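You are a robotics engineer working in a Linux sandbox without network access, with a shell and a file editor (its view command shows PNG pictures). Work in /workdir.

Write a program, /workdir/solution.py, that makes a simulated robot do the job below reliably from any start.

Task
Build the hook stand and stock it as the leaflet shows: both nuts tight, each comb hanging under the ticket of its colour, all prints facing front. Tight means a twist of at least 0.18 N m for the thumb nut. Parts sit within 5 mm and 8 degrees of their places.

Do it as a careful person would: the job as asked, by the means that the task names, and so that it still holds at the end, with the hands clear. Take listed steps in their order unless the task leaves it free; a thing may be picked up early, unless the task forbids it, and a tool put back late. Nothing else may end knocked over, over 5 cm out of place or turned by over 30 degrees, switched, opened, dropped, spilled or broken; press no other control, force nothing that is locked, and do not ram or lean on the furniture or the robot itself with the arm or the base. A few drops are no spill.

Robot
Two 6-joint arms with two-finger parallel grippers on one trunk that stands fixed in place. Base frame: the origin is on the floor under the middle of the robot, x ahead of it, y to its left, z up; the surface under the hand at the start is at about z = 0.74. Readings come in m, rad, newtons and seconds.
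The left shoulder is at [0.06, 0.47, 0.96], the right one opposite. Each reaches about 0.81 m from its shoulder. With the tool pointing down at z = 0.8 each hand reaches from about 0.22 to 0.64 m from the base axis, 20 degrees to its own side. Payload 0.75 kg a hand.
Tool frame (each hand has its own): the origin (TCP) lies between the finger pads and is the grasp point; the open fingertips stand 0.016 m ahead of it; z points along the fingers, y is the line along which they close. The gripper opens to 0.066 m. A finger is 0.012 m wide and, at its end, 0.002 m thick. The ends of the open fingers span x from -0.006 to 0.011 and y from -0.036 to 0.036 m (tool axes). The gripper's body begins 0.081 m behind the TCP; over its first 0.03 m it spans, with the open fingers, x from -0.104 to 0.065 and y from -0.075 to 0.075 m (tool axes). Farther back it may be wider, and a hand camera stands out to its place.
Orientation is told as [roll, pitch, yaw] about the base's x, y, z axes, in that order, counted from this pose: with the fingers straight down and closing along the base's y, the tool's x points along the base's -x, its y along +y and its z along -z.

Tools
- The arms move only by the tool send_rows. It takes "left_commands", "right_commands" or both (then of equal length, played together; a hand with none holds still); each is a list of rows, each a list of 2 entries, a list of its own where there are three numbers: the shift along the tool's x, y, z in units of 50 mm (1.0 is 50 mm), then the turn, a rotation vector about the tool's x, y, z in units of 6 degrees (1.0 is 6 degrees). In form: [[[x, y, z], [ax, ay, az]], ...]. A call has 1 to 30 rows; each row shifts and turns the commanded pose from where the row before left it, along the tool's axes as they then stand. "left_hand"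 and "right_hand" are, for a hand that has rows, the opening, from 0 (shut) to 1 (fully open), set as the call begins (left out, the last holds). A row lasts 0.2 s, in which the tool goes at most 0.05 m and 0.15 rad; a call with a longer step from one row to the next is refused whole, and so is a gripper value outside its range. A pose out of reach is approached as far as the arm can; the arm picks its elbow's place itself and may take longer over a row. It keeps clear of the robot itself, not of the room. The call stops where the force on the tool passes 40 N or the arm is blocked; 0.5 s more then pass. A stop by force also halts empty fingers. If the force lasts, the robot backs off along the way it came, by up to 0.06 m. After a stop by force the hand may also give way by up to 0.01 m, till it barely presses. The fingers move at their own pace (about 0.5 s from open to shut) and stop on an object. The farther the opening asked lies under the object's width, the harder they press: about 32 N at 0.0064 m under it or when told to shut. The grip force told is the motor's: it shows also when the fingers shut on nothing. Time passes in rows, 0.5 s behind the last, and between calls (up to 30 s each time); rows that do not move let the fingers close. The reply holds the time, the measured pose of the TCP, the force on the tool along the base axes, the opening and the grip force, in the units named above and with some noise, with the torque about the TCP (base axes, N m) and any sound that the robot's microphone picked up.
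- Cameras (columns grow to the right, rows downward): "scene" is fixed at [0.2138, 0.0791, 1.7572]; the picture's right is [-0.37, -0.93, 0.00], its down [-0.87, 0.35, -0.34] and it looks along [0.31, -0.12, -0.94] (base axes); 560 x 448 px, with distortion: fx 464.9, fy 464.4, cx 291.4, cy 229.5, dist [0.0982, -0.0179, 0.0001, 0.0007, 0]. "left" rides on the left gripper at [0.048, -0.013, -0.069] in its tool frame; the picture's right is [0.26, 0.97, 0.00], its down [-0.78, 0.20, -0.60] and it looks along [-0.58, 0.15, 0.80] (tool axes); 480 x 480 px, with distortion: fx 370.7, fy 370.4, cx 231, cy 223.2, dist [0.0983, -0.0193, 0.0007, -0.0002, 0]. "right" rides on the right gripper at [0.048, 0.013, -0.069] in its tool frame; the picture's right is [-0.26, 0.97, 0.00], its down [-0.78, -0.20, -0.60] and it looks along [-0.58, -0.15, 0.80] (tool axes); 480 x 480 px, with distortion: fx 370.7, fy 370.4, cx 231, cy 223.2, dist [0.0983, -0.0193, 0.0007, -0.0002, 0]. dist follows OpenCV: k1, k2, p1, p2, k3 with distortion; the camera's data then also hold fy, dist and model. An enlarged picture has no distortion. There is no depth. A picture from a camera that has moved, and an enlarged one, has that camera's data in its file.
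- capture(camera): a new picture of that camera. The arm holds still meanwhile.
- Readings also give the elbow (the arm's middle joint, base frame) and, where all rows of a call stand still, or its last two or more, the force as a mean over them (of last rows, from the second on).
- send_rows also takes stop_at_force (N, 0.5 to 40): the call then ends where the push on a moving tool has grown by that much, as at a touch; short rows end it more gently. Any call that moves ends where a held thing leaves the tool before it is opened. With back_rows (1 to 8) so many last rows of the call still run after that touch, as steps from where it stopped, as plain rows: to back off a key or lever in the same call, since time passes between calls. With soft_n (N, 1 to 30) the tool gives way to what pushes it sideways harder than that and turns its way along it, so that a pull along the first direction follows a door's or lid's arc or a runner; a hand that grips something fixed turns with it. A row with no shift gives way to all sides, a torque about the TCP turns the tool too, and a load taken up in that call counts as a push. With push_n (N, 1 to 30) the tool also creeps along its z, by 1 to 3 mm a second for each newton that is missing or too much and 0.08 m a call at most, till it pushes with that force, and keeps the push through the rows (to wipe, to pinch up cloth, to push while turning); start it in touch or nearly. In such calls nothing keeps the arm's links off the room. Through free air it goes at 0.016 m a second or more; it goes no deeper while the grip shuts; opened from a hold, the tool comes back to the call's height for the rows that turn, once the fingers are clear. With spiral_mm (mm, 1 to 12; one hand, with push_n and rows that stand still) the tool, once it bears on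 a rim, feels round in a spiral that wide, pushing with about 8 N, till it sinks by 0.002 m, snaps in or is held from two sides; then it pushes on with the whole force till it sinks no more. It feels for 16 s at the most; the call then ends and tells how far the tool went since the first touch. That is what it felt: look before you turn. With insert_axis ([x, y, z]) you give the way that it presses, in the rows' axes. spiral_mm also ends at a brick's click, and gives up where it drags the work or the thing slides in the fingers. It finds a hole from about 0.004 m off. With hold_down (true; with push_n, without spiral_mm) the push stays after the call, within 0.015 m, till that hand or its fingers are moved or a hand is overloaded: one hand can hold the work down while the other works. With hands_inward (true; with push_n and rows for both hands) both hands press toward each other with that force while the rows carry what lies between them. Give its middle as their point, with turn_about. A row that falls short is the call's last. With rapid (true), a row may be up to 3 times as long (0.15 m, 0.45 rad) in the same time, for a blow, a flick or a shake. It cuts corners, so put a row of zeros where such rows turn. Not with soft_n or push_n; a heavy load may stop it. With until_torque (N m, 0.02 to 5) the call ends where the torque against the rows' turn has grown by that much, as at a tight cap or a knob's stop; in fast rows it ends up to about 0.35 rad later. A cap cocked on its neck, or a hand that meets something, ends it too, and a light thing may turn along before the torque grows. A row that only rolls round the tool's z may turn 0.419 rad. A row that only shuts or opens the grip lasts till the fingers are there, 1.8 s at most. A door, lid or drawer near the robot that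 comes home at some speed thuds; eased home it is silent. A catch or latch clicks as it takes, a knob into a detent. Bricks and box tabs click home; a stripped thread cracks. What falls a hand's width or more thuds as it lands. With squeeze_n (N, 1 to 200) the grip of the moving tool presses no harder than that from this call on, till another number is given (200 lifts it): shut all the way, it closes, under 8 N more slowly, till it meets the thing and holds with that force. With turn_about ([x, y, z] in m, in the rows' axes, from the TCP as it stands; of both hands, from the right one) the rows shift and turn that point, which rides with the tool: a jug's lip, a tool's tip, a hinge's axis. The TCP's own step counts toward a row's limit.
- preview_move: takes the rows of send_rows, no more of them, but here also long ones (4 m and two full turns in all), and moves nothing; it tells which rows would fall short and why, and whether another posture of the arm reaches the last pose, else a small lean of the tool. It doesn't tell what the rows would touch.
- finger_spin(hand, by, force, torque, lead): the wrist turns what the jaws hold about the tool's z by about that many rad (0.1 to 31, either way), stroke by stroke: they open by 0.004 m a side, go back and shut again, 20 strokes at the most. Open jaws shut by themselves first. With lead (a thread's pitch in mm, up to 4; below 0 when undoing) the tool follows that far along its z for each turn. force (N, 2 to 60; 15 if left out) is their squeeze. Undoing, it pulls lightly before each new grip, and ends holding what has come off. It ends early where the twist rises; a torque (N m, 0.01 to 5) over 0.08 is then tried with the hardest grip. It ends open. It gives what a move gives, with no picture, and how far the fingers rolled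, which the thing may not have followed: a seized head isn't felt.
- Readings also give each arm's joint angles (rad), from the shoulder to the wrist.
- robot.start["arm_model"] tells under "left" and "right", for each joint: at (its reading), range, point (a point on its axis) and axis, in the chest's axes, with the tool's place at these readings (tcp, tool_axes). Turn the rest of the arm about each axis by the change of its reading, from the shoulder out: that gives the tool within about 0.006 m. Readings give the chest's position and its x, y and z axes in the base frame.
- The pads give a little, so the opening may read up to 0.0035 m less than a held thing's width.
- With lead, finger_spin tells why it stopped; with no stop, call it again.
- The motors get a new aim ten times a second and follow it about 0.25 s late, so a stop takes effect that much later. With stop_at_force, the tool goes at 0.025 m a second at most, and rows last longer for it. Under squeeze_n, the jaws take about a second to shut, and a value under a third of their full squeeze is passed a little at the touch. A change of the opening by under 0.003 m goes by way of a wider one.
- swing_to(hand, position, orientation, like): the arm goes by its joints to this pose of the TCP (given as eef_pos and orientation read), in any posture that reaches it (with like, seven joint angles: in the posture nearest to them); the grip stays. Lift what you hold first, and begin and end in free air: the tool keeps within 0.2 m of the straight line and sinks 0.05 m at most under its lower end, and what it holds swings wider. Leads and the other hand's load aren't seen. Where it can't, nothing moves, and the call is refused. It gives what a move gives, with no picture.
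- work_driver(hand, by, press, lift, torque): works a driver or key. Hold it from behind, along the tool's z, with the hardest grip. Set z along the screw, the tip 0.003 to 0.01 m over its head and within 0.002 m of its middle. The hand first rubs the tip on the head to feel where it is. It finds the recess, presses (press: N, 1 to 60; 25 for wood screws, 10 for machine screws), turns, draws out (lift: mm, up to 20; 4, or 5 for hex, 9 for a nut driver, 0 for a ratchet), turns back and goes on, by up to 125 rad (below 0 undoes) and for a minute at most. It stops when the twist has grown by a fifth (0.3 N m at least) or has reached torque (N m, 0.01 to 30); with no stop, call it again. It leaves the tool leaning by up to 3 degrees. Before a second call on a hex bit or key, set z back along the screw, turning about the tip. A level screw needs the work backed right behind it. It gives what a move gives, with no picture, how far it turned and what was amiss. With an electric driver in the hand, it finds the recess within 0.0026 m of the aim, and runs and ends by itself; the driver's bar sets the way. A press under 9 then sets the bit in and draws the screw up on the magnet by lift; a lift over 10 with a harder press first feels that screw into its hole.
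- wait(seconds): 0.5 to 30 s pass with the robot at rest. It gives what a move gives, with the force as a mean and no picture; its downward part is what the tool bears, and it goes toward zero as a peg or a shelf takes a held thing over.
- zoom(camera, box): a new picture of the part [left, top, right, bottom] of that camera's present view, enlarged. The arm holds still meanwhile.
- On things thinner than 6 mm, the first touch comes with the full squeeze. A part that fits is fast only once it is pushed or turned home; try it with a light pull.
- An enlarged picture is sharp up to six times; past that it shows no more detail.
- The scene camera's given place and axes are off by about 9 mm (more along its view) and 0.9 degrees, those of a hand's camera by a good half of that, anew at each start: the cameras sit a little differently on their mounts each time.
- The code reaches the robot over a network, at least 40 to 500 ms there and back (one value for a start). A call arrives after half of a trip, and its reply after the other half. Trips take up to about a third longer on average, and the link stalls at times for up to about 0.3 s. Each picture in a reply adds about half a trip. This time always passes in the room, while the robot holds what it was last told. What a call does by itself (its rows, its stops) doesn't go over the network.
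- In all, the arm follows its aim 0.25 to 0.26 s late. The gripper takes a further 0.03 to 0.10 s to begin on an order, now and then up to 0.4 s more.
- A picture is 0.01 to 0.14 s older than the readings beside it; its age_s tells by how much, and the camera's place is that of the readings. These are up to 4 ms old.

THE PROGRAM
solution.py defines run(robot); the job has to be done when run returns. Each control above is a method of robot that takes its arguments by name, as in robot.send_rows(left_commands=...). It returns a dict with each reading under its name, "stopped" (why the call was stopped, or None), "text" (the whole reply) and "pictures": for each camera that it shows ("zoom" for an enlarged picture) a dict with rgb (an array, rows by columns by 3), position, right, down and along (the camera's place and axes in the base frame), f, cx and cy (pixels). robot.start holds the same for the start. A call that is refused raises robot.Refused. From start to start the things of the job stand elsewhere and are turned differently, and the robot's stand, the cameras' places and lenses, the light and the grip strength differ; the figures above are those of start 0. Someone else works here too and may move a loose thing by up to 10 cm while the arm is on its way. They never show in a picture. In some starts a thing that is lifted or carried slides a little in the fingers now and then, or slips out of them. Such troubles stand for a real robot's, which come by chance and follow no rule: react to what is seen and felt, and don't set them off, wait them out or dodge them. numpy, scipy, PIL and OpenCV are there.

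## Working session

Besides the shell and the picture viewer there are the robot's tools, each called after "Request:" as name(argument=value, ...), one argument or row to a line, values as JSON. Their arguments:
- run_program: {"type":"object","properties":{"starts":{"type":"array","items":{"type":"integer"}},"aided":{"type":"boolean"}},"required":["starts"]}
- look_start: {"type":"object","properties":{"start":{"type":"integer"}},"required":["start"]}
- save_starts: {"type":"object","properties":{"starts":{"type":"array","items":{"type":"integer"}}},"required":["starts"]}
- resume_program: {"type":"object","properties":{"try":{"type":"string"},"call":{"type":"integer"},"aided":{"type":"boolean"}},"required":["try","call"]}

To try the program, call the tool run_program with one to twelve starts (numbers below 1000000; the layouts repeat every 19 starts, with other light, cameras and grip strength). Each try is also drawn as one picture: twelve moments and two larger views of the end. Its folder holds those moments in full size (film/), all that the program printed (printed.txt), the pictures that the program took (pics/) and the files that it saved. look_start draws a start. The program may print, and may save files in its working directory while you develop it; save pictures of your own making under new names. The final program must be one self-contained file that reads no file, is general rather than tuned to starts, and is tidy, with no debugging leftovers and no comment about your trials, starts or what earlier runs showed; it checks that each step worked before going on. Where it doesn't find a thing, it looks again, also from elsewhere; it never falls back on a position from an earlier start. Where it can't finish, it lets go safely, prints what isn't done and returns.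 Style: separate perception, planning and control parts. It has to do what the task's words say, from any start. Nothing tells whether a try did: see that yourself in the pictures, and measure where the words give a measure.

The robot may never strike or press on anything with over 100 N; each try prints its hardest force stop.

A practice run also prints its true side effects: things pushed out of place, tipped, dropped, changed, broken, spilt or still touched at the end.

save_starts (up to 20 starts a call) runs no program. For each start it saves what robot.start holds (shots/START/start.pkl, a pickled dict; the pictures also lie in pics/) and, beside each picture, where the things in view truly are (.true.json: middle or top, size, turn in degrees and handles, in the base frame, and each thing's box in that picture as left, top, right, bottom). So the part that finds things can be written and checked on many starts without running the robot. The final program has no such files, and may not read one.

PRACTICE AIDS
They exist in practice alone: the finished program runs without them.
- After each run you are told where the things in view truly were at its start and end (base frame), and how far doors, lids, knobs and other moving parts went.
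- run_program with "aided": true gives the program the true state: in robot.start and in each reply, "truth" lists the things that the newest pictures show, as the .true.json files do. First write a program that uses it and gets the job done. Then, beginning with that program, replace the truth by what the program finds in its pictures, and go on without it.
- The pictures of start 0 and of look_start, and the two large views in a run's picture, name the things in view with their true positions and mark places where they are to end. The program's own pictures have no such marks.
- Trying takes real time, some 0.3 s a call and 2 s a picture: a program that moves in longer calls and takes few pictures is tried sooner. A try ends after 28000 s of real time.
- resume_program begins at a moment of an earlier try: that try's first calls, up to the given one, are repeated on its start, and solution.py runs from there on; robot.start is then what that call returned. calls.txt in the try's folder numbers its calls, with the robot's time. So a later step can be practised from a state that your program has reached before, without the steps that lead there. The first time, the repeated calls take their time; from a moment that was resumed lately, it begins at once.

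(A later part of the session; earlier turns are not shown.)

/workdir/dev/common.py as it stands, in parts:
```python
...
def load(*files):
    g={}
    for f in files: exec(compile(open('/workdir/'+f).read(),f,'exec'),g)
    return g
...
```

```bash
cd /workdir; cat src/a_geometry.py src/b_parts.py
```

```text
import itertools

import cv2
import numpy as np
from scipy.spatial import ConvexHull

MM = 0.001
DEG = np.pi / 180
UP = np.array([0.0, 0.0, 1.0])


# ======================================================================================
# Geometry: poses are 4 x 4 matrices, twists are (shift, rotation vector)
# ======================================================================================

def rot(vector):
    return cv2.Rodrigues(np.asarray(vector, float))[0]


def rotvec(matrix):
    """Rotation vector of a rotation matrix, exact also for very small turns."""
    skew = np.array([matrix[2, 1] - matrix[1, 2], matrix[0, 2] - matrix[2, 0], matrix[1, 0] - matrix[0, 1]]) / 2
    sine, cosine = np.linalg.norm(skew), (np.trace(matrix) - 1) / 2
    if cosine < -0.99:
        return cv2.Rodrigues(np.ascontiguousarray(matrix))[0].ravel()
    return skew * (np.arctan2(sine, cosine) / sine if sine > 1e-9 else 1.0)


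def pose(position=(0, 0, 0), rotation=None):
    result = np.eye(4)
    result[:3, 3] = position
    if rotation is not None:
        result[:3, :3] = rotation
    return result


def at(x=0.0, y=0.0, z=0.0, yaw=0.0):
    """Pose from millimetres and degrees."""
    return pose(np.array([x, y, z]) * MM, rot(UP * yaw * DEG))


def inv(T):
    return pose(-T[:3, :3].T @ T[:3, 3], T[:3, :3].T)


def apply(T, points):
    return np.asarray(points) @ T[:3, :3].T + T[:3, 3]


def shifted(T, shift):
    return pose(T[:3, 3] + shift, T[:3, :3])


def twisted(T, twist):
    """T shifted, and turned about its own origin, along the axes of its parent."""
    return pose(T[:3, 3] + twist[:3], rot(twist[3:]) @ T[:3, :3])


def twist_between(start, end):
    return np.concatenate([end[:3, 3] - start[:3, 3], rotvec(end[:3, :3] @ start[:3, :3].T)])


def gap_between(start, end):
    """Distance and angle between two poses."""
    twist = twist_between(start, end)
    return np.linalg.norm(twist[:3]), np.linalg.norm(twist[3:])


def yaw_of(T):
    return np.arctan2(T[1, 0] - T[0, 1], T[0, 0] + T[1, 1])


def tilt_of(T):
    return np.arccos(np.clip(T[2, 2], -1, 1))


def wrap(angle):
    return (angle + np.pi) % (2 * np.pi) - np.pi


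def unit(vector):
    vector = np.asarray(vector, float)
    return vector / np.maximum(np.linalg.norm(vector, axis=-1, keepdims=True), 1e-12)


def cross(a, b):
    return a[..., [1, 2, 0]] * b[..., [2, 0, 1]] - a[..., [2, 0, 1]] * b[..., [1, 2, 0]]


class Solid:
    """A convex piece of a thing, from its corners in millimetres."""

    def __init__(self, corners, colour, smooth=False, edges=True, hollow=None):
        self.corners = np.asarray(corners, float) * MM
        self.colour, self.smooth, self.has_edges, self.hollow = colour, smooth, edges, hollow

    def faces_and_edges(self):
        hull = ConvexHull(self.corners)
        planes, face_of = [], []
        for equation in hull.equations:
            same = [i for i, plane in enumerate(planes) if np.abs(plane - equation).max() < 1e-6]
            face_of.append(same[0] if same else len(planes))
            if not same:
                planes.append(equation)
        edges = []
        for i, (triangle, neighbours) in enumerate(zip(hull.simplices, hull.neighbors)):
            for k, j in enumerate(neighbours):
                if j > i and face_of[i] != face_of[j]:
                    edges.append((triangle[(k + 1) % 3], triangle[(k + 2) % 3], face_of[i], face_of[j]))
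        return np.array(planes), edges


class Shape:
    """A rigid thing made of convex solids, with the edges that a camera can see on it."""
    FACES = 14

    def __init__(self, solids, rings=()):
        self.solids = solids
        self.corners = np.vstack([solid.corners for solid in solids] + [ring[0] * MM for ring in rings])
        self.planes = np.tile([0.0, 0.0, 0.0, -1.0], (len(solids), self.FACES, 1))
        self.colours = np.zeros((len(solids), self.FACES, 3))
        self.hulls = np.zeros((len(solids), 8, 3))
        ends, normals, outline, paint = [], [], [], []
        first = 0
        for i, solid in enumerate(solids):
            planes, edges = solid.faces_and_edges()
            self.planes[i, :len(planes)] = planes
            self.colours[i] = solid.colour
            self.hulls[i] = list(itertools.product(*zip(solid.corners.min(0), solid.corners.max(0))))
            if solid.hollow is not None:
                self.colours[i, :len(planes)][planes[:, :3] @ solid.hollow > 0.99] *= 0.55
            for a, b, f, g in edges if solid.has_edges else ():
                ends.append((first + a, first + b))
                normals.append((planes[f, :3], planes[g, :3]))
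                outline.append(solid.smooth and planes[f, :3] @ planes[g, :3] > 0.6)
                paint.append(np.zeros(3))
            first += len(solid.corners)
        for corners, normal, inner_colour in rings:
            for k in range(len(corners)):
                ends.append((first + k, first + (k + 1) % len(corners)))
                normals.append((normal, normal))
                outline.append(False)
                paint.append(inner_colour)
            first += len(corners)
        self.ends = np.array(ends, int).reshape(-1, 2)
        self.normals = np.array(normals, float).reshape(-1, 2, 3)
        self.outline_only = np.array(outline, bool)
        self.paint = np.array(paint, float).reshape(-1, 3)
        self.low, self.high = self.corners.min(0), self.corners.max(0)
        self.middle = (self.low + self.high) / 2
        self.radius = np.linalg.norm(self.high - self.low) / 2
        self.bounds = np.array(list(itertools.product(*zip(self.low, self.high))))


def box(x, y, z, colour, **options):
    return Solid(list(itertools.product(x, y, z)), colour, **options)


def span(half, middle=0.0):
    return middle - half, middle + half


def prism(section, axis, extent, colour, **options):
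    """A convex section, given in the two other coordinates, drawn out along an axis."""
    return Solid([np.insert(np.array(point, float), axis, end) for point in section for end in extent],
                 colour, **options)


def circle(radius, middle=(0.0, 0.0, 0.0), count=12):
    angles = (np.arange(count) + 0.5) * 2 * np.pi / count
    return np.column_stack([np.cos(angles), np.sin(angles), 0 * angles]) * radius * (1 + 1.6 / count ** 2) + middle


def rod(start, end, radius, colour, **options):
    axis = unit(np.subtract(end, start))
    across = unit(np.cross(axis, [0.0, 1.0, 0.0]))
    ring = circle(radius) @ np.array([across, np.cross(axis, across), axis])
    return Solid(np.vstack([ring + start, ring + end]), colour, smooth=True, **options)


def pocket(middle, half, wall, z, lead, colour, ends=True):
    """Four mitred walls round a rectangular hole whose mouth is chamfered by lead (width, depth)."""
    section = [(0, z[0]), (wall, z[0]), (wall, z[1]), (lead[0], z[1]), (0, z[1] - lead[1])]
    walls = []
    for axis, side in itertools.product((0, 1) if ends else (0,), (-1, 1)):
        corners = []
        for (out, height), end in itertools.product(section, (-1, 1)):
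            corner = [0.0, 0.0, height]
            corner[axis] = middle[axis] + side * (half[axis] + out)
            corner[1 - axis] = middle[1 - axis] + end * (half[1 - axis] + out * ends)
            corners.append(corner)
        walls.append(Solid(corners, colour, hollow=-side * np.eye(3)[axis]))
    return walls


# ======================================================================================
# The kit and the grippers, in millimetres. A part's x points to the stand's back, z up.
# ======================================================================================

TABLE_HEIGHT = 0.74
ROOM_GREY = np.array([150.0, 148.0, 138.0])
BLUE, STEEL, WHITE, WIRE = (62, 108, 160), (200, 203, 200), (195, 198, 194), (210, 208, 200)
HOLDER, MAT, WOOD, BOARD = (78, 80, 80), (100, 106, 108), (205, 190, 150), (250, 228, 180)
YELLOW, RED, BLACK, PAPER = (235, 205, 40), (195, 48, 42), (46, 46, 43), (235, 232, 220)
COLOURS = {"green": (25, 125, 65), "pink": (215, 105, 150), "orange": (225, 120, 45), "purple": (115, 65, 170)}

PLATE_TOP, SOCKET_TOP, GROOVE_TOP, SLOT_TOP = 14.0, 44.0, 31.6, 23.9
POST_X, POST_Y, SLOT_X = 42.8, 150.0, -61.2
POST_LENGTH, STUD_TOP, BAR_HEIGHT, NUT_HEIGHT = 135.0, 166.0, 20.0, 16.6
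SEATS = dict(zip(COLOURS, (102.0, 34.0, -34.0, -102.0)))
RIBS = (-120, -84, -52, -16, 16, 52, 84, 120)
HOOK_FLOOR, HOOK_TOP, HOOK_LEG = 2.0, 13.1, 26.9
WIRE_Z, WIRE_BEND, WIRE_TIP = -18.8, -70.0, (-83.5, 0.0, -14.3)
CARD_HEIGHT, HOLE_LOW, HOLE_TOP = 110.0, 86.2, 96.2
MAT_TOP, RAIL_X, RAIL_TOP = 6.0, -0.3, 46.1

# Places in the kit's frame, which lies on the table between the two mats.
UPRIGHT_HOLDERS = ((185, 245), (185, 305))
TICKET_HOLDERS = ((-5, 240), (75, 240), (-5, 310), (75, 310))
COMB_HOLDERS = ((179.8, -335), (99.8, -255), (179.8, -255), (99.8, -335))
HOOK_HOLDERS = (-233, -285, -337, -389)
PANEL_HOLDER, SIGN_HOLDER = (50, 380), (-85, 275)


def base_shape():
    plate = Solid([(x * (72.5 - cut), y * (170 - cut), z) for x in (-1, 1) for y in (-1, 1)
                   for cut, z in ((0.6, 2.5), (0, 3.1), (0, PLATE_TOP - 1.2), (1.2, PLATE_TOP))], BLUE)
    solids = [plate]
    for y in (POST_Y, -POST_Y):
        solids += pocket((POST_X, y), (10.45, 10.45), 3.8, (PLATE_TOP, SOCKET_TOP), (1.3, 2.4), BLUE)
    solids += pocket((POST_X, 0), (2.05, 135.7), 3.8, (PLATE_TOP, GROOVE_TOP), (1.2, 2.4), BLUE, ends=False)
    return Shape(solids + pocket((SLOT_X, 0), (2.4, 60.5), 3.9, (PLATE_TOP, SLOT_TOP), (1.4, 2.2), BLUE))


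def bar_shape():
    ribs = [prism([(y - 1.5, 20), (y + 1.5, 20), (y + 1.5, 21.2), (y + 0.4, 23), (y - 0.4, 23), (y - 1.5, 21.2)],
                  0, span(9), STEEL) for y in RIBS]
    holes = [(circle(4.4, (0, y, BAR_HEIGHT))[::-1], UP, (30, 45, 60)) for y in (POST_Y, -POST_Y)]
    return Shape([box(span(9.9), span(164), (0, BAR_HEIGHT), BLUE)] + ribs, holes)


def nut_shape():
    angles = np.arange(8) * np.pi / 4
    grip = prism(np.column_stack([np.cos(angles), np.sin(angles)]) * 14.5, 2, (4.6, NUT_HEIGHT), RED, smooth=True)
    return Shape([grip, rod((0, 0, 0), (0, 0, 4.6), 8, RED)],
                 [(circle(3.5, (0, 0, NUT_HEIGHT), 8)[::-1], UP, (60, 15, 12))])


def hook_shape():
    legs = [prism([(side * 13.4, 0), (side * 10.4, 0), (side * 10.4, 3 - drop), (side * 12.4, -drop),
                   (side * 13.4, -drop)], 1, span(14), WHITE) for side, drop in ((-1, HOOK_LEG), (1, 12))]
    wire = [rod((-13.4, 0, WIRE_Z), (WIRE_BEND, 0, WIRE_Z), 1.9, WIRE), rod((WIRE_BEND, 0, WIRE_Z), WIRE_TIP, 1.9, WIRE)]
    return Shape([box(span(13.4), span(14), (0, HOOK_FLOOR), WHITE)] + legs + wire
                 + pocket((0, 0), (1.9, 10.4), 3.4, (HOOK_FLOOR, HOOK_TOP), (1.25, 2.15), WHITE))


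def comb_shape(colour):
    card, knee = span(1.15), HOLE_TOP - 3.5
    solids = [box(card, span(26), (0, HOLE_LOW), colour), box(card, span(26), (HOLE_TOP, CARD_HEIGHT), colour),
              box((-5, -1.15), span(15), (12, 78), colour, edges=False)]
    for side in (-1, 1):
        solids.append(box(card, (side * 5.5, side * 26), (HOLE_LOW, knee), colour))
        solids.append(prism([(side * 26, knee), (side * 5.5, knee), (side * 2, HOLE_TOP), (side * 26, HOLE_TOP)],
                            0, card, colour))
    return Shape(solids)


def ticket_shape(colour):
    return Shape([box(span(1.4), span(23), (13.7, 41), colour), box(span(1.4), span(10), (0, 13.7), colour)])


def holder(middle, half, wall, top):
    return pocket(middle, half, wall, (MAT_TOP, top), (0.01, 0.01), HOLDER)


def left_mat_shape():
    solids = [box((-110, 214.2), (200.3, 405), (0, MAT_TOP), MAT)]
    for middle in UPRIGHT_HOLDERS:
        solids += holder(middle, (11.2, 11.2), 2.8, 26)
    for middle in TICKET_HOLDERS:
        solids += holder(middle, (2.2, 11.2), 2.7, 16.1)
    return Shape(solids + holder(SIGN_HOLDER, (2.4, 61), 2.9, 15.8) + holder(PANEL_HOLDER, (132.2, 1.9), 2.8, 32))


def right_mat_shape():
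    solids = [box((-110, 214.2), (-414.7, -210.4), (0, MAT_TOP), MAT),
              box(span(9.5, RAIL_X), (-406.6, -215.3), (MAT_TOP, RAIL_TOP - 0.6), HOLDER)]
    for middle in COMB_HOLDERS:
        solids += holder(middle, (1.8, 27.2), 2.7, 21.2)
    return Shape(solids)


def finger_shape(side):
    """One finger in the tool's axes, with its tip's inner face at y = 0."""
    blade = Solid([(x, side * y, 16) for x in (-1.3, 8.7) for y in (-0.1, 1.3)]
                  + [(x, side * y, -28) for x in (-17.2, 17.4) for y in (4.4, 21.1)], BLACK)
    root = Solid([(x, side * y, -28) for x in (-17.2, 17.4) for y in (4.4, 21.1)]
                 + [(x, side * y, z) for x, z in ((27, -38), (27, -70), (-26, -70), (-26, -50)) for y in (5.5, 26)],
                 BLACK, edges=False)
    return Shape([blade, root])


def hand_shape(side):
    plain = {"colour": BLACK, "edges": False}
    return Shape([box((-20, 30), span(76), (-102, -68), **plain), box((-36, 22), span(22), (-135, -80), **plain),
                  box((-108, -36), span(23), (-138, -86), **plain), box(span(33), span(33), (-215, -135), **plain),
                  box((41, 66), span(13, -side * 16), (-94, -69), **plain)])


SHAPES = {
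    "base": base_shape(), "bar": bar_shape(), "nut": nut_shape(), "hook": hook_shape(),
    "upright": Shape([box(span(9.95), span(9.95), (0, POST_LENGTH), STEEL),
                      rod((0, 0, POST_LENGTH), (0, 0, STUD_TOP - 1), 2.9, WIRE)]),
    "panel": Shape([box(span(1.5), span(131), (0, 132), BOARD)]),
    "sign": Shape([box(span(2), span(60), (0, 35.8), YELLOW)]),
    **{f"{name} comb": comb_shape(colour) for name, colour in COLOURS.items()},
    **{f"{name} ticket": ticket_shape(colour) for name, colour in COLOURS.items()},
    "left mat": left_mat_shape(), "right mat": right_mat_shape(),
    "table": Shape([box((-180, 470), (-500, 1200), (-30, 0), WOOD, edges=False)]),
}
```

```bash
cd /workdir; cat src/c_vision.py
```

```text
# ======================================================================================
# Perception: fitting the shapes' edges to pictures
# ======================================================================================

class Frame:
    """A place in a tree of poses; with a shape it is a thing that can be seen and hit."""

    def __init__(self, name, local, parent=None, shape=None):
        self.name, self.local, self.parent, self.shape = name, local, parent, shape

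    @property
    def world(self):
        return self.local if self.parent is None else self.parent.world @ self.local

    @world.setter
    def world(self, T):
        self.local = T if self.parent is None else inv(self.parent.world) @ T

    def chain(self):
        return [self] + (self.parent.chain() if self.parent else [])

    def attach(self, parent):
        T = self.world
        self.parent = parent
        self.world = T


class View:
    """One picture, with the frame of the camera that took it (x right, y down, z along)."""

    def __init__(self, picture, camera):
        self.rgb, self.camera = picture["rgb"], camera
        self.image = cv2.GaussianBlur(self.rgb.astype(np.float32), (0, 0), 0.8)
        self.focal = np.array([picture["f"], picture.get("fy", picture["f"])])
        self.centre = np.array([picture["cx"], picture["cy"]])
        self.radial = np.asarray(picture.get("dist", np.zeros(5)))[:2]
        self.size = np.array(self.rgb.shape[1::-1])

    def stretch(self, flat):
        r2 = np.minimum((flat ** 2).sum(-1, keepdims=True), 3.0)
        return 1 + self.radial[0] * r2 + self.radial[1] * r2 ** 2

    def pixels(self, flat):
        return flat * self.stretch(flat) * self.focal + self.centre

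    def flats(self, pixels):
        flat = bent = (np.asarray(pixels, float) - self.centre) / self.focal
        for _ in range(4):
            flat = bent / self.stretch(flat)
        return flat

    def project(self, points):
        seen = apply(inv(self.camera.world), points)
        return self.pixels(seen[..., :2] / np.maximum(seen[..., 2:], 1e-3))

    def on_level(self, pixels, height):
        """Where the rays through these pixels meet a level plane."""
        T, flat = self.camera.world, self.flats(pixels)
        rays = flat @ T[:3, :2].T + T[:3, 2]
        return T[:3, 3] + rays * (height - T[2, 3]) / rays[..., 2:]

    def inside(self, pixels, margin=0.0):
        return ((pixels >= margin) & (pixels <= self.size - 1 - margin)).all(-1)

    def sample(self, pixels):
        grid = np.ascontiguousarray(pixels, np.float32)
        return cv2.remap(self.image, grid, None, cv2.INTER_LINEAR, borderMode=cv2.BORDER_REPLICATE)


class Caster:
    """Tells, for rays of one camera, how far they get and which colour they should meet."""

    def __init__(self, camera_pose, things):
        to_camera = inv(camera_pose)
        planes, colours, hulls = [], [], []
        for thing in things:
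            T, shape = to_camera @ thing.world, thing.shape
            normals = shape.planes[..., :3] @ T[:3, :3].T
            planes.append(np.concatenate([normals, (shape.planes[..., 3] - normals @ T[:3, 3])[..., None]], -1))
            colours.append(shape.colours)
            hulls.append(apply(T, shape.hulls))
        self.planes = np.concatenate(planes).astype(np.float32)
        rise = self.planes[..., :3] @ to_camera[:3, 2]
        self.colours = np.concatenate(colours) * (0.58 + 0.42 * np.clip(rise, -0.4, 1))[..., None]
        hulls = np.concatenate(hulls)
        flat = hulls[..., :2] / np.maximum(hulls[..., 2:], 1e-4)
        self.low, self.high = flat.min(1), flat.max(1)
        self.low[(hulls[..., 2] < 1e-3).any(1)], self.high[(hulls[..., 2] < 1e-3).any(1)] = -9, 9
        self.low[(hulls[..., 2] < 1e-3).all(1)] = 99

    def cast(self, flat):
        depth, colour = np.full(len(flat), 9.0), np.tile(ROOM_GREY, (len(flat), 1))
        if not len(flat):
            return depth, colour
        near = np.nonzero((self.low < flat.max(0)).all(1) & (self.high > flat.min(0)).all(1))[0]
        low, high, x, y = self.low[near], self.high[near], flat[:, :1], flat[:, 1:]
        ray, solid = np.nonzero((x > low[:, 0]) & (x < high[:, 0]) & (y > low[:, 1]) & (y < high[:, 1]))
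        solid = near[solid]
        planes, aim = self.planes[solid], flat[ray].astype(np.float32)
        slope = planes[..., 0] * aim[:, :1] + planes[..., 1] * aim[:, 1:] + planes[..., 2]
        slope[slope == 0] = 1e-9
        reach = -planes[..., 3] / slope
        entries = np.where(slope < 0, reach, -np.inf)
        face, entry = entries.argmax(1), entries.max(1)
        hit = np.nonzero((entry < np.where(slope > 0, reach, np.inf).min(1)) & (entry > 2 * MM))[0]
        hit = hit[np.argsort(-entry[hit])]
        depth[ray[hit]], colour[ray[hit]] = entry[hit], self.colours[solid[hit], face[hit]]
        return depth, colour


class Edges:
    """Points along the edges of one thing that should show in one view, and what the picture has near them."""
    CANDIDATES = 4

    def __init__(self, view, thing, caster, spacing, limit):
        self.view, self.thing = view, thing
        shape, T = thing.shape, inv(view.camera.world) @ thing.world
        edge, fraction = self.spread(view, shape, T, spacing)
        start, end = shape.corners[shape.ends[edge, 0]], shape.corners[shape.ends[edge, 1]]
        points = start + (end - start) * fraction[:, None]
        seen = apply(T, points)
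        ahead = seen + unit(end - start) @ T[:3, :3].T * 1e-4
        flat = seen[:, :2] / seen[:, 2:]
        along = unit(view.pixels(ahead[:, :2] / ahead[:, 2:]) - view.pixels(flat))
        across = along[:, ::-1] * [1, -1]
        step = across * 1.3 / view.focal
        depth, colour = caster.cast(np.vstack([flat - step, flat + step, flat - step / 20, flat + step / 20]))
        depth, colour = depth.reshape(4, -1), colour.reshape(4, -1, 3)
        painted = shape.paint[edge].any(1)
        colour[0, painted] = shape.paint[edge[painted]]
        contrast = (colour[1] - colour[0]) / (colour[1] + colour[0] + 30).mean(1, keepdims=True)
        strength = np.linalg.norm(contrast, axis=1)
        sharp = painted | (np.abs(colour[3] - colour[2]).max(1) > 3)
        clear = (depth[2:].max(0) > seen[:, 2] - 0.4 * MM) & (depth[:2].min(0) > seen[:, 2] - 8 * MM)
        keep = np.nonzero(clear & sharp & (strength > 0.07))[0]
        if len(keep) > limit:
            keep = keep[np.linspace(0, len(keep) - 1, limit).astype(int)]
        self.edge, self.fraction, self.points = edge[keep], fraction[keep], points[keep]
        self.pixels, self.across, self.along = view.pixels(flat[keep]), across[keep], along[keep]
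        self.contrast, self.strength = unit(contrast[keep]), strength[keep]
        self.scale = view.focal[0] / seen[keep, 2]
        self.reach = self.response = self.offsets = self.weights = None

    @staticmethod
    def spread(view, shape, T, spacing):
        """Even steps in the picture along the edges that face the camera."""
        ends = apply(T, shape.corners)[shape.ends]
        facing = np.einsum("efk,ek->ef", shape.normals @ T[:3, :3].T, ends[:, 0]) < 0
        edge = np.nonzero(np.where(shape.outline_only, facing[:, 0] != facing[:, 1], facing.any(1)))[0]
        start, run = ends[edge, 0], ends[edge, 1] - ends[edge, 0]
        (left, top), (right, bottom) = view.flats(np.array([[6.0, 6.0], view.size - 7.0]))
        walls = np.array([[1, 0, -left], [-1, 0, right], [0, 1, -top], [0, -1, bottom], [0, 0, 1]])
        offset, slope = start @ walls.T - [0, 0, 0, 0, 0.02], run @ walls.T + 1e-12
        first = np.maximum(np.where(slope > 0, -offset / slope, 0).max(1), 0)
        last = np.minimum(np.where(slope < 0, -offset / slope, 1).min(1), 1)
        shown = last > first
        edge, start, run, first, last = edge[shown], start[shown], run[shown], first[shown], last[shown]
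        a, b = start + run * first[:, None], start + run * last[:, None]
        length = np.linalg.norm(a[:, :2] / a[:, 2:] - b[:, :2] / b[:, 2:], axis=1) * view.focal[0]
        count = np.where(length > 2.5, np.maximum(length // spacing, 1), 0).astype(int)
        which = np.repeat(np.arange(len(edge)), count)
        share = (np.arange(len(which)) - np.repeat(np.cumsum(count) - count, count) + 0.5) / count[which]
        share = share * a[which, 2] / (share * a[which, 2] + (1 - share) * b[which, 2])
        return edge[which], first[which] + share * (last - first)[which]

    def __len__(self):
        return len(self.points)

    def scan(self, reach):
        """How much the picture looks like the expected edge, at each pixel across it (0 to 1)."""
        self.reach = reach = int(np.ceil(reach)) + 1
        steps = np.arange(-reach - 1, reach + 2.0)
        line = self.pixels[:, None] + steps[:, None] * self.across[:, None]
        profile = sum(self.view.sample(line + k * self.along[:, None]) for k in (-1.5, 0, 1.5)) / 3
        change = profile[:, 2:] - profile[:, :-2]
        match = np.einsum("nsk,nk->ns", change, self.contrast)
        agreement = np.maximum(match, 0) / (np.linalg.norm(change, axis=2) + 1e-3)
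        rise = np.maximum(match, 0) * self.view.inside(line[:, 1:-1], 1)
        level = (profile[:, 2:] + profile[:, :-2]).mean(2) + 30
        relative = rise * agreement / level / np.minimum(0.05 + 0.25 * self.strength, 0.16)[:, None]
        self.response = relative ** 2 / (relative ** 2 + 0.6)
        before, middle, after = rise[:, :-2], rise[:, 1:-1], rise[:, 2:]
        peaks = np.where((middle > before) & (middle >= after), self.response[:, 1:-1], 0)
        best = np.argsort(-peaks, axis=1)[:, :self.CANDIDATES]
        before, middle, after = (np.take_along_axis(side, best, 1) for side in (before, middle, after))
        self.weights = np.take_along_axis(peaks, best, 1)
        self.offsets = best + 1 - reach + np.clip((after - before) / (4 * middle - 2 * (before + after) + 1e-6), -1, 1)

    def moved(self):
        """How far across its edge each point lies now from where the picture was scanned."""
        return ((self.view.project(apply(self.thing.world, self.points)) - self.pixels) * self.across).sum(1)

    def gradient(self, frame):
        """Pixels across the edges for each unit of a twist of this frame along the base axes."""
        sign = (frame in self.thing.chain()) - (frame in self.view.camera.chain())
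        if not sign:
            return None
        T, points = self.view.camera.world, apply(self.thing.world, self.points)
        seen = (points - T[:3, 3]) @ T[:3, :3]
        flat = seen[:, :2] / seen[:, 2:]
        pull = np.column_stack([self.across, -(self.across * flat).sum(1)]) @ T[:3, :3].T
        pull *= sign * self.view.focal[0] * self.view.stretch(flat) / seen[:, 2:]
        return np.hstack([pull, cross(points - frame.world[:3, 3], pull)])

    def matches(self, moved, tolerance):
        """For each point: the pixels to its likeliest edge in the picture, and the trust in that."""
        errors = self.offsets - moved[:, None]
        trust = self.weights / (1 + (errors / np.reshape(tolerance, (-1, 1))) ** 2) ** 2
        best = trust.argmax(1)[:, None]
        return np.take_along_axis(errors, best, 1)[:, 0], np.take_along_axis(trust, best, 1)[:, 0]


def doubt(shift_mm, turn_deg):
    """Standard deviations of a frame's place, along and about its own axes."""
    return np.concatenate([np.broadcast_to(shift_mm, 3) * MM, np.broadcast_to(turn_deg, 3) * DEG])


class Fit:
    """Moves the free frames, each within its doubt, till the subjects' edges lie on those in the views."""

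    def __init__(self, views, subjects, scenery, free, limit=400):
        self.views, self.subjects, self.scenery, self.limit = views, subjects, scenery, limit
        self.frames, self.doubts = list(free), np.concatenate(list(free.values()))
        self.priors = self.state()
        self.edges, self.normal = [], np.eye(len(self.doubts))

    def state(self):
        return [frame.local.copy() for frame in self.frames]

    def restore(self, state):
        for frame, local in zip(self.frames, state):
            frame.local = local.copy()

    def sample(self):
        self.edges = []
        for view in self.views:
            caster = Caster(view.camera.world, self.scenery)
            for thing in self.subjects:
                if self.in_sight(view, thing):
                    self.edges.append(Edges(view, thing, caster, 6, self.limit))
        self.edges = [edges for edges in self.edges if len(edges) >= 3]
        return bool(self.edges)

    @staticmethod
    def in_sight(view, thing):
        middle = apply(inv(view.camera.world) @ thing.world, thing.shape.middle)
        low, high = view.flats(np.array([[0.0, 0.0], view.size]))
        room = thing.shape.radius * 1.5
        return (middle[2] > -room and (middle[:2] + room > low * middle[2]).all()
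                and (middle[:2] - room < high * middle[2]).all())

    def jacobian(self, edges):
        """Pixels across the edges for each standard deviation of each free frame."""
        result = np.zeros((len(edges), len(self.doubts)))
        for i, frame in enumerate(self.frames):
            gradient = edges.gradient(frame)
            if gradient is not None:
                result[:, 6 * i:6 * i + 6] = (gradient.reshape(-1, 2, 3) @ frame.world[:3, :3]).reshape(-1, 6)
        return result * self.doubts

    def step(self, change):
        for frame, twist in zip(self.frames, (change * self.doubts).reshape(-1, 6)):
            frame.local = frame.local @ pose(twist[:3], rot(twist[3:]))

    def drift(self):
        moves = [inv(prior) @ frame.local for prior, frame in zip(self.priors, self.frames)]
        return np.concatenate([twist_between(np.eye(4), move) for move in moves]) / self.doubts

    def search(self, keep):
        """The best few changes from a coarse search, two principal directions at a time."""
        jacobian = np.vstack([self.jacobian(edges) for edges in self.edges])
        power, axes = np.linalg.eigh(jacobian.T @ jacobian / len(jacobian))
        sizes, axes = np.sqrt(np.maximum(power[::-1], 1e-12)), axes[:, ::-1]
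        reach = int(min(3.0 * np.percentile(np.linalg.norm(jacobian, axis=1), 85) + 4, 200))
        for edges in self.edges:
            edges.scan(reach)
        thin = slice(None, None, 1 + len(jacobian) // 350)
        response = np.vstack([edges.response for edges in self.edges])[thin].astype(np.float32)
        effect = (jacobian @ axes)[thin].astype(np.float32)
        rows = np.arange(len(response)) * (response.shape[1] + 2)
        beam = np.zeros((1, len(sizes)))
        for first in range(0, 6, 2):
            if sizes[first] < 1.0:
                break
            slack = max(1.2, 0.6 * np.linalg.norm(sizes[first + 2:]), sizes[first] / 12)
            table = cv2.dilate(response, np.ones((1, 2 * int(slack) + 1), np.uint8))
            table = cv2.GaussianBlur(table, (0, 1), slack / 2)
            table = np.pad(table - 0.6 * table.mean(1, keepdims=True), ((0, 0), (1, 1)))
            counts = [int(min(3 * sizes[k] / slack, 30)) for k in (first, first + 1)]
            grid = np.array(list(itertools.product(*(np.linspace(-3, 3, 2 * n + 1) * (n > 0) for n in counts))))
            trials = np.repeat(beam, len(grid), 0)
            trials[:, first:first + 2] = np.tile(grid, (len(beam), 1))
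            columns = trials[:, :first + 2].astype(np.float32) @ effect[:, :first + 2].T + reach + 2.5
            scores = table.ravel()[rows + np.clip(columns, 0, table.shape[1] - 1).astype(np.int32)].mean(1)
            scores -= 0.004 * (trials ** 2).sum(1)
            beam = []
            while len(beam) < keep + 2 and scores.max() > -9:
                beam.append(trials[scores.argmax()])
                scores[np.linalg.norm((trials - beam[-1]) * sizes, axis=1) < 2 * slack] = -99
            beam = np.array(beam)
        return beam[:keep] @ axes.T

    def refine(self, tolerances):
        """Gauss-Newton steps with ever stricter matches; gives the share of edge points that were found."""
        if not self.sample():
            return 0.0
        for edges in self.edges:
            edges.scan(2 * tolerances[0] + 2)
            repeats = np.minimum(np.bincount(edges.edge)[edges.edge], 12)
            edges.variance = 0.5 ** 2 + repeats * (0.07 * MM * edges.scale) ** 2
        jacobians = [self.jacobian(edges) for edges in self.edges]
        for tolerance in tolerances:
            self.normal, pull = np.eye(len(self.doubts)), -self.drift()
            for edges, jacobian in zip(self.edges, jacobians):
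                errors, trust = edges.matches(edges.moved(), np.hypot(tolerance, 0.2 * MM * edges.scale))
                weighted = jacobian.T * trust / (edges.variance + (tolerance / 3) ** 2)
                self.normal += weighted @ jacobian
                pull += weighted @ errors
            self.step(np.linalg.solve(self.normal, pull))
        return self.support()

    def solve(self, tries=3):
        if not self.sample():
            return self
        start, results = self.state(), []
        for change in self.search(tries) if tries else [0.0]:
            self.restore(start)
            self.step(change)
            support = self.refine((5, 4, 3, 2, 1.5))
            results.append((support - 0.003 * (self.drift() ** 2).sum(), self.state()))
            if support > 0.75:
                break
        self.restore(max(results, key=lambda result: result[0])[1])
        self.refine((2.5, 1.5, 1.2, 1.0))
        return self

    def support(self, thing=None):
        """Share of the edge points (of one thing) that lie on a fitting edge in the pictures."""
        trust = [edges.matches(edges.moved(), np.hypot(2.5, 0.5 * MM * edges.scale))[1]
                 for edges in self.edges if thing in (None, edges.thing)]
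        return float(np.minimum(np.concatenate(trust) * 1.4, 1).mean()) if trust else 0.0

    def count(self, thing=None):
        return sum(len(edges) for edges in self.edges if thing in (None, edges.thing))

    def spread(self, thing, other, point):
        """Standard deviations of the place of a point of one thing against another (base axes)."""
        effect = np.zeros((6, len(self.doubts)))
        for i, frame in enumerate(self.frames):
            T = frame.world
            block = np.kron(np.eye(2), T[:3, :3])
            block[:3, 3:] = cross(T[:3, :3].T, apply(thing.world, point) - T[:3, 3]).T
            effect[:, 6 * i:6 * i + 6] = block * ((frame in thing.chain()) - (frame in other.chain()))
        effect *= self.doubts
        return np.sqrt(np.diag(effect @ np.linalg.solve(self.normal, effect.T)))
```

```bash
cd /workdir; cat dev/kin0.py dev/lib0.py dev/base0.py dev/common.py dev/sheet.py
```

```text
import numpy as np, pickle
from scipy.spatial.transform import Rotation as Rot
def rv(v): return Rot.from_rotvec(v).as_matrix()
def lg(R): return Rot.from_matrix(R).as_rotvec()
R0=np.diag([-1.,1,-1])
def rpy(o): return Rot.from_euler('xyz',o).as_matrix()@R0
IDX=[0,1,3,4,5,6]
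class Kin:
    def __init__(s,start,side):
        m=start['arm_model'][side]
        s.q0=np.array(m['at'])[IDX]; s.pt=np.array(m['point'])[IDX]+[0,0,0.96]; s.ax=np.array(m['axis'])[IDX]
        s.ax/=np.linalg.norm(s.ax,axis=1)[:,None]
        s.tcp=np.array(m['tcp'])+[0,0,0.96]; s.R=Rot.from_matrix(np.array(m['tool_axes']).T).as_matrix()
    def fk(s,q):
        R=np.eye(3); t=np.zeros(3); P=[];A=[]
        for i in range(6):
            P.append(R@s.pt[i]+t); A.append(R@s.ax[i])
            Ri=rv(s.ax[i]*(q[i]-s.q0[i])); t=t+R@(s.pt[i]-Ri@s.pt[i]); R=R@Ri
        p=R@s.tcp+t; P=np.array(P); A=np.array(A)
        return p,R@s.R,np.vstack([np.cross(A,p-P).T,A.T])
    def ik(s,p,R,q):
        q=np.array(q,float)
        for i in range(20):
            a,b,J=s.fk(q); e=np.r_[p-a,lg(R@b.T)]; q+=np.linalg.solve(J.T@J+1e-7*np.eye(6),J.T@e)
        return q
import numpy as np, pickle, time, os
from scipy.spatial.transform import Rotation as Rot
R0=np.diag([-1.,1,-1])
def rv(v): return Rot.from_rotvec(v).as_matrix()
def lg(R): return Rot.from_matrix(R).as_rotvec()
def rpy(o): return Rot.from_euler('xyz',o).as_matrix()@R0
def deg(r,p,y): return rpy(np.radians([r,p,y]))
class Arm:
    def __init__(s,robot,side,log):
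        s.robot=robot; s.side=side; s.log=log
        s.r=robot.start; s.p,s.R=s.meas()
    def meas(s): return np.array(s.r[s.side+'_eef_pos']),rpy(s.r[s.side+'_orientation'])
    def rows(s,p,R,step=0.04,rstep=0.12,n=None):
        d=np.array(p)-s.p; w=lg(s.R.T@R)
        n=n or max(1,int(np.ceil(max(np.linalg.norm(d)/step,np.linalg.norm(w)/rstep))))
        out=[]; Rc=s.R
        for i in range(n):
            out.append([(Rc.T@d/n/0.05).tolist(),(w/n/np.radians(6)).tolist()]); Rc=Rc@rv(w/n)
        s.p=np.array(p,float); s.R=R
        return out
    def send(s,rows,grip=None,**k):
        if grip is not None: k[s.side+'_hand']=grip
        for i in range(0,len(rows),30):
            t=time.time()
            s.r=s.robot.send_rows(**{s.side+'_commands':rows[i:i+30]},**k)
            s.note('move',s.r,t)
        return s.r
    def note(s,kind,r,t):
        s.log.append(dict(kind=kind,side=s.side,p=s.p.copy(),R=s.R.copy(),r=r,wall=time.time()-t))
    def go(s,p,R=None,grip=None,step=0.04,n=None,still=0,**k):
        return s.send(s.rows(p,s.R if R is None else R,step,n=n)+[[[0,0,0],[0,0,0]]]*still,grip,**k)
    def pic(s,cam=None,box=None):
        t=time.time()
        r=s.robot.capture(camera=cam or s.side) if box is None else s.robot.zoom(camera=cam or s.side,box=box)
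        s.note('pic',r,t); return r
import sys; sys.path.insert(0,'/workdir/dev')
from common import *
from sheet import sheet
g=load('src/a_geometry.py','src/b_parts.py','src/c_vision.py'); globals().update({k:v for k,v in g.items() if not k.startswith('__')})
from kin0 import rpy,Kin,IDX
np.set_printoptions(precision=2,suppress=True,linewidth=200)
U=np.array([1e3,1e3,1e3,57.3,57.3,57.3])
def campose(p): 
    R=np.array([p['right'],p['down'],p['along']]).T; u,s,v=np.linalg.svd(R); return pose(p['position'],u@v)
def world0():
    kit=Frame('table',at(470,0,740),None,SHAPES['table']); W={'table':kit}
    def add(n,k,T): W[n]=Frame(n,T,kit,SHAPES[k])
    add('lm','left mat',at()); add('rm','right mat',at()); add('base','base',at(576.85-470,-3.72,0,-6.75)); add('bar','bar',at(437.74-470,-26.99,0,1.81))
    for i,m in enumerate(UPRIGHT_HOLDERS): add(f'u{i}','upright',at(*m,6))
    add('panel','panel',at(*PANEL_HOLDER,6,90)); add('sign','sign',at(*SIGN_HOLDER,6))
    for i,y in enumerate(HOOK_HOLDERS): add(f'h{i}','hook',at(RAIL_X,y,RAIL_TOP))
    for c,m,t in zip(COLOURS,COMB_HOLDERS,TICKET_HOLDERS):
        add(c+' comb',c+' comb',at(*m,6)@pose((0,0,0),rot([0,-1.53*DEG,0]))); add(c+' ticket',c+' ticket',at(*t,6))
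    return W
def plot(series,size=(300,400),title=''):
    im=np.full((size[0],size[1],3),255,np.uint8); X=np.concatenate([s[0] for s in series]); Y=np.concatenate([s[1] for s in series])
    x0,x1,y0,y1=X.min(),X.max()+1e-9,Y.min(),Y.max()+1e-9
    f=lambda x,y:(int(35+(x-x0)/(x1-x0)*(size[1]-45)),int(size[0]-20-(y-y0)/(y1-y0)*(size[0]-40)))
    if y0<0<y1: cv2.line(im,f(x0,0),f(x1,0),(200,200,200))
    for s,c in zip(series,[(200,0,0),(0,0,220),(0,150,0),(0,150,200),(150,0,150),(0,0,0)]):
        P=[f(x,y) for x,y in zip(*s)]
        for a,b in zip(P,P[1:]): cv2.line(im,a,b,c,1,cv2.LINE_AA)
        for a in P: cv2.circle(im,a,2,c,-1)
    for t,p in((f'{y1:.1f}',(0,22)),(f'{y0:.1f}',(0,size[0]-20)),(f'{x0:.1f}',(30,size[0]-4)),(f'{x1:.1f}',(size[1]-45,size[0]-4)),(title,(80,12))): cv2.putText(im,t,p,0,.4,(0,0,0))
    return im
import pickle,sys,os,time,json
def load(*files):
    g={}
    for f in files: exec(compile(open('/workdir/'+f).read(),f,'exec'),g)
    return g
def overlay(g,view,edges_list,scale=1,good=True):
    import numpy as np,cv2
    im=cv2.resize(np.ascontiguousarray(view.rgb[...,::-1]),None,fx=scale,fy=scale,interpolation=cv2.INTER_CUBIC)
    for e in edges_list:
        if e.view is not view: continue
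        px=view.project(g['apply'](e.thing.world,e.points))
        tr=e.matches(e.moved(),np.hypot(2.5,0.5e-3*e.scale))[1] if e.offsets is not None else np.ones(len(px))
        for p,t in zip(px,tr):
            cv2.circle(im,tuple(int(v) for v in ((p+0.5)*scale-0.5)*8),9,(0,255,0) if t>0.4 else (0,0,255),-1,cv2.LINE_AA,3)
    return im
import cv2,glob,sys,numpy as np,os
def sheet(fs,out,cols=4,size=None):
    ims=[]
    for f in fs:
        i=cv2.imread(f) if isinstance(f,str) else f
        if size: i=cv2.resize(i,(int(i.shape[1]*size/i.shape[0]),size),interpolation=cv2.INTER_AREA)
        if isinstance(f,str): cv2.putText(i,os.path.basename(f)[:-4],(3,14),0,0.5,(0,255,255),1)
        ims.append(i)
    H=max(i.shape[0] for i in ims); W=max(i.shape[1] for i in ims)
    rows=(len(ims)+cols-1)//cols
    M=np.zeros((rows*H,min(cols,len(ims))*W,3),np.uint8)
    for k,i in enumerate(ims): M[k//cols*H:k//cols*H+i.shape[0],k%cols*W:k%cols*W+i.shape[1]]=i
    cv2.imwrite(out,M)
if __name__=='__main__':
    sheet(sys.argv[3:],'/workdir/pics/a.png',int(sys.argv[1]),int(sys.argv[2]))
```

View /workdir/start0/pics/000_scene.png

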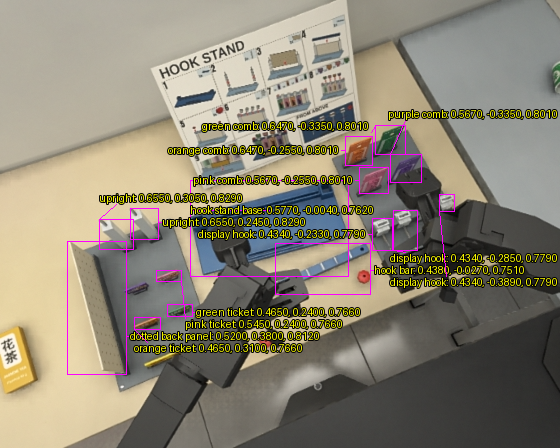

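```bash
cd /workdir; ls shots/0 shots/0/pics runs/005_start0 runs/005_start0/pics | head -120; cat shots/0/pics/*scene*.true.json | python3 -c "
import json,sys
d=json.load(sys.stdin)
for t in (d if isinstance(d,list) else d.get('things',d)): print(t)
"
```

```text
runs/005_start0:
calls.txt
film
film.png
log.pkl
pics
printed.txt
solution.py

runs/005_start0/pics:
000_left.json
000_left.png
000_right.json
000_right.png
000_scene.json
000_scene.png
003_scene.json
003_scene.png
004_zoom.json
004_zoom.png
005_zoom.json
005_zoom.png
006_zoom.json
006_zoom.png
007_zoom.json
007_zoom.png
008_zoom.json
008_zoom.png
009_zoom.json
009_zoom.png
010_zoom.json
010_zoom.png
011_zoom.json
011_zoom.png
012_zoom.json
012_zoom.png
013_zoom.json
013_zoom.png
014_zoom.json
014_zoom.png
015_zoom.json
015_zoom.png
016_zoom.json
016_zoom.png
021_right.json
021_right.png
022_zoom.json
022_zoom.png
027_right.json
027_right.png
028_zoom.json
028_zoom.png
034_right.json
034_right.png
035_zoom.json
035_zoom.png
040_right.json
040_right.png
041_zoom.json
041_zoom.png
046_right.json
046_right.png
047_zoom.json
047_zoom.png
052_right.json
052_right.png
053_zoom.json
053_zoom.png
058_right.json
058_right.png
059_zoom.json
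059_zoom.png
064_right.json
064_right.png
065_zoom.json
065_zoom.png
070_right.json
070_right.png
071_zoom.json
071_zoom.png
076_right.json
076_right.png
077_zoom.json
077_zoom.png
082_right.json
082_right.png
083_zoom.json
083_zoom.png
090_left.json
090_left.png
091_zoom.json
091_zoom.png
096_left.json
096_left.png
097_zoom.json
097_zoom.png
102_left.json
102_left.png
103_zoom.json
103_zoom.png
108_left.json
108_left.png
109_zoom.json
109_zoom.png
114_left.json
114_left.png
115_zoom.json
115_zoom.png
120_left.json
120_left.png
121_zoom.json
121_zoom.png
126_left.json
126_left.png
127_zoom.json
127_zoom.png
131_left.json
131_left.png
132_zoom.json
132_zoom.png
{'name': 'hook stand base', 'centre': [0.577, -0.004, 0.762], 'size': [0.34, 0.145, 0.044], 'yaw': -97.0, 'tilt': 0, 'foot_top_z': [0.74, 0.784], 'box': [190, 180, 348, 276]}
{'name': 'upright', 'centre': [0.655, 0.245, 0.829], 'size': [0.02, 0.02, 0.166], 'yaw': -90.0, 'tilt': 0, 'foot_top_z': [0.746, 0.912], 'box': [130, 208, 158, 239]}
{'name': 'upright', 'centre': [0.655, 0.305, 0.829], 'size': [0.02, 0.02, 0.166], 'yaw': -90.0, 'tilt': 0, 'foot_top_z': [0.746, 0.912], 'box': [99, 219, 133, 249]}
{'name': 'dotted back panel', 'centre': [0.52, 0.38, 0.812], 'size': [0.262, 0.003, 0.132], 'yaw': 0.0, 'tilt': 0, 'foot_top_z': [0.746, 0.878], 'box': [67, 241, 126, 374]}
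{'name': 'hook bar', 'centre': [0.438, -0.027, 0.751], 'size': [0.328, 0.02, 0.023], 'yaw': -88.0, 'tilt': 0, 'foot_top_z': [0.74, 0.763], 'box': [275, 243, 370, 294]}
{'name': 'display hook', 'centre': [0.434, -0.233, 0.779], 'size': [0.028, 0.099, 0.04], 'yaw': -90.0, 'tilt': 0, 'foot_top_z': [0.759, 0.799], 'box': [372, 218, 392, 250]}
{'name': 'green comb', 'centre': [0.647, -0.335, 0.801], 'size': [0.052, 0.006, 0.11], 'yaw': -90.0, 'tilt': 2, 'foot_top_z': [0.746, 0.856], 'box': [375, 125, 405, 154]}
{'name': 'green ticket', 'centre': [0.465, 0.24, 0.766], 'size': [0.046, 0.003, 0.041], 'yaw': -90.0, 'tilt': 0, 'foot_top_z': [0.746, 0.787], 'box': [167, 304, 192, 316]}
{'name': 'display hook', 'centre': [0.434, -0.285, 0.779], 'size': [0.028, 0.099, 0.04], 'yaw': -90.0, 'tilt': 0, 'foot_top_z': [0.759, 0.799], 'box': [393, 210, 417, 250]}
{'name': 'pink comb', 'centre': [0.567, -0.255, 0.801], 'size': [0.052, 0.006, 0.11], 'yaw': -90.0, 'tilt': 2, 'foot_top_z': [0.746, 0.856], 'box': [359, 167, 388, 193]}
{'name': 'pink ticket', 'centre': [0.545, 0.24, 0.766], 'size': [0.046, 0.003, 0.041], 'yaw': -90.0, 'tilt': 0, 'foot_top_z': [0.746, 0.787], 'box': [156, 270, 181, 281]}
{'name': 'display hook', 'centre': [0.434, -0.337, 0.779], 'size': [0.028, 0.099, 0.04], 'yaw': -90.0, 'tilt': 0, 'foot_top_z': [0.759, 0.799]}
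{'name': 'orange comb', 'centre': [0.647, -0.255, 0.801], 'size': [0.052, 0.006, 0.11], 'yaw': -90.0, 'tilt': 2, 'foot_top_z': [0.746, 0.856], 'box': [345, 136, 372, 165]}
{'name': 'orange ticket', 'centre': [0.465, 0.31, 0.766], 'size': [0.046, 0.003, 0.041], 'yaw': -90.0, 'tilt': 0, 'foot_top_z': [0.746, 0.787], 'box': [134, 317, 160, 329]}
{'name': 'display hook', 'centre': [0.434, -0.389, 0.779], 'size': [0.028, 0.099, 0.04], 'yaw': -90.0, 'tilt': 0, 'foot_top_z': [0.759, 0.799], 'box': [439, 194, 454, 211]}
{'name': 'purple comb', 'centre': [0.567, -0.335, 0.801], 'size': [0.052, 0.006, 0.11], 'yaw': -90.0, 'tilt': 2, 'foot_top_z': [0.746, 0.856], 'box': [390, 154, 421, 182]}
```

```bash
cd /workdir; rm -f pics/a.png; python3 dev/sheet.py 4 360 runs/005_start0/pics/003_scene.png runs/005_start0/pics/00[4-9]_zoom.png runs/005_start0/pics/01[0-4]_zoom.png; ls pics
```

```text
a.png
leaf.png
m0.png
m1.png
```

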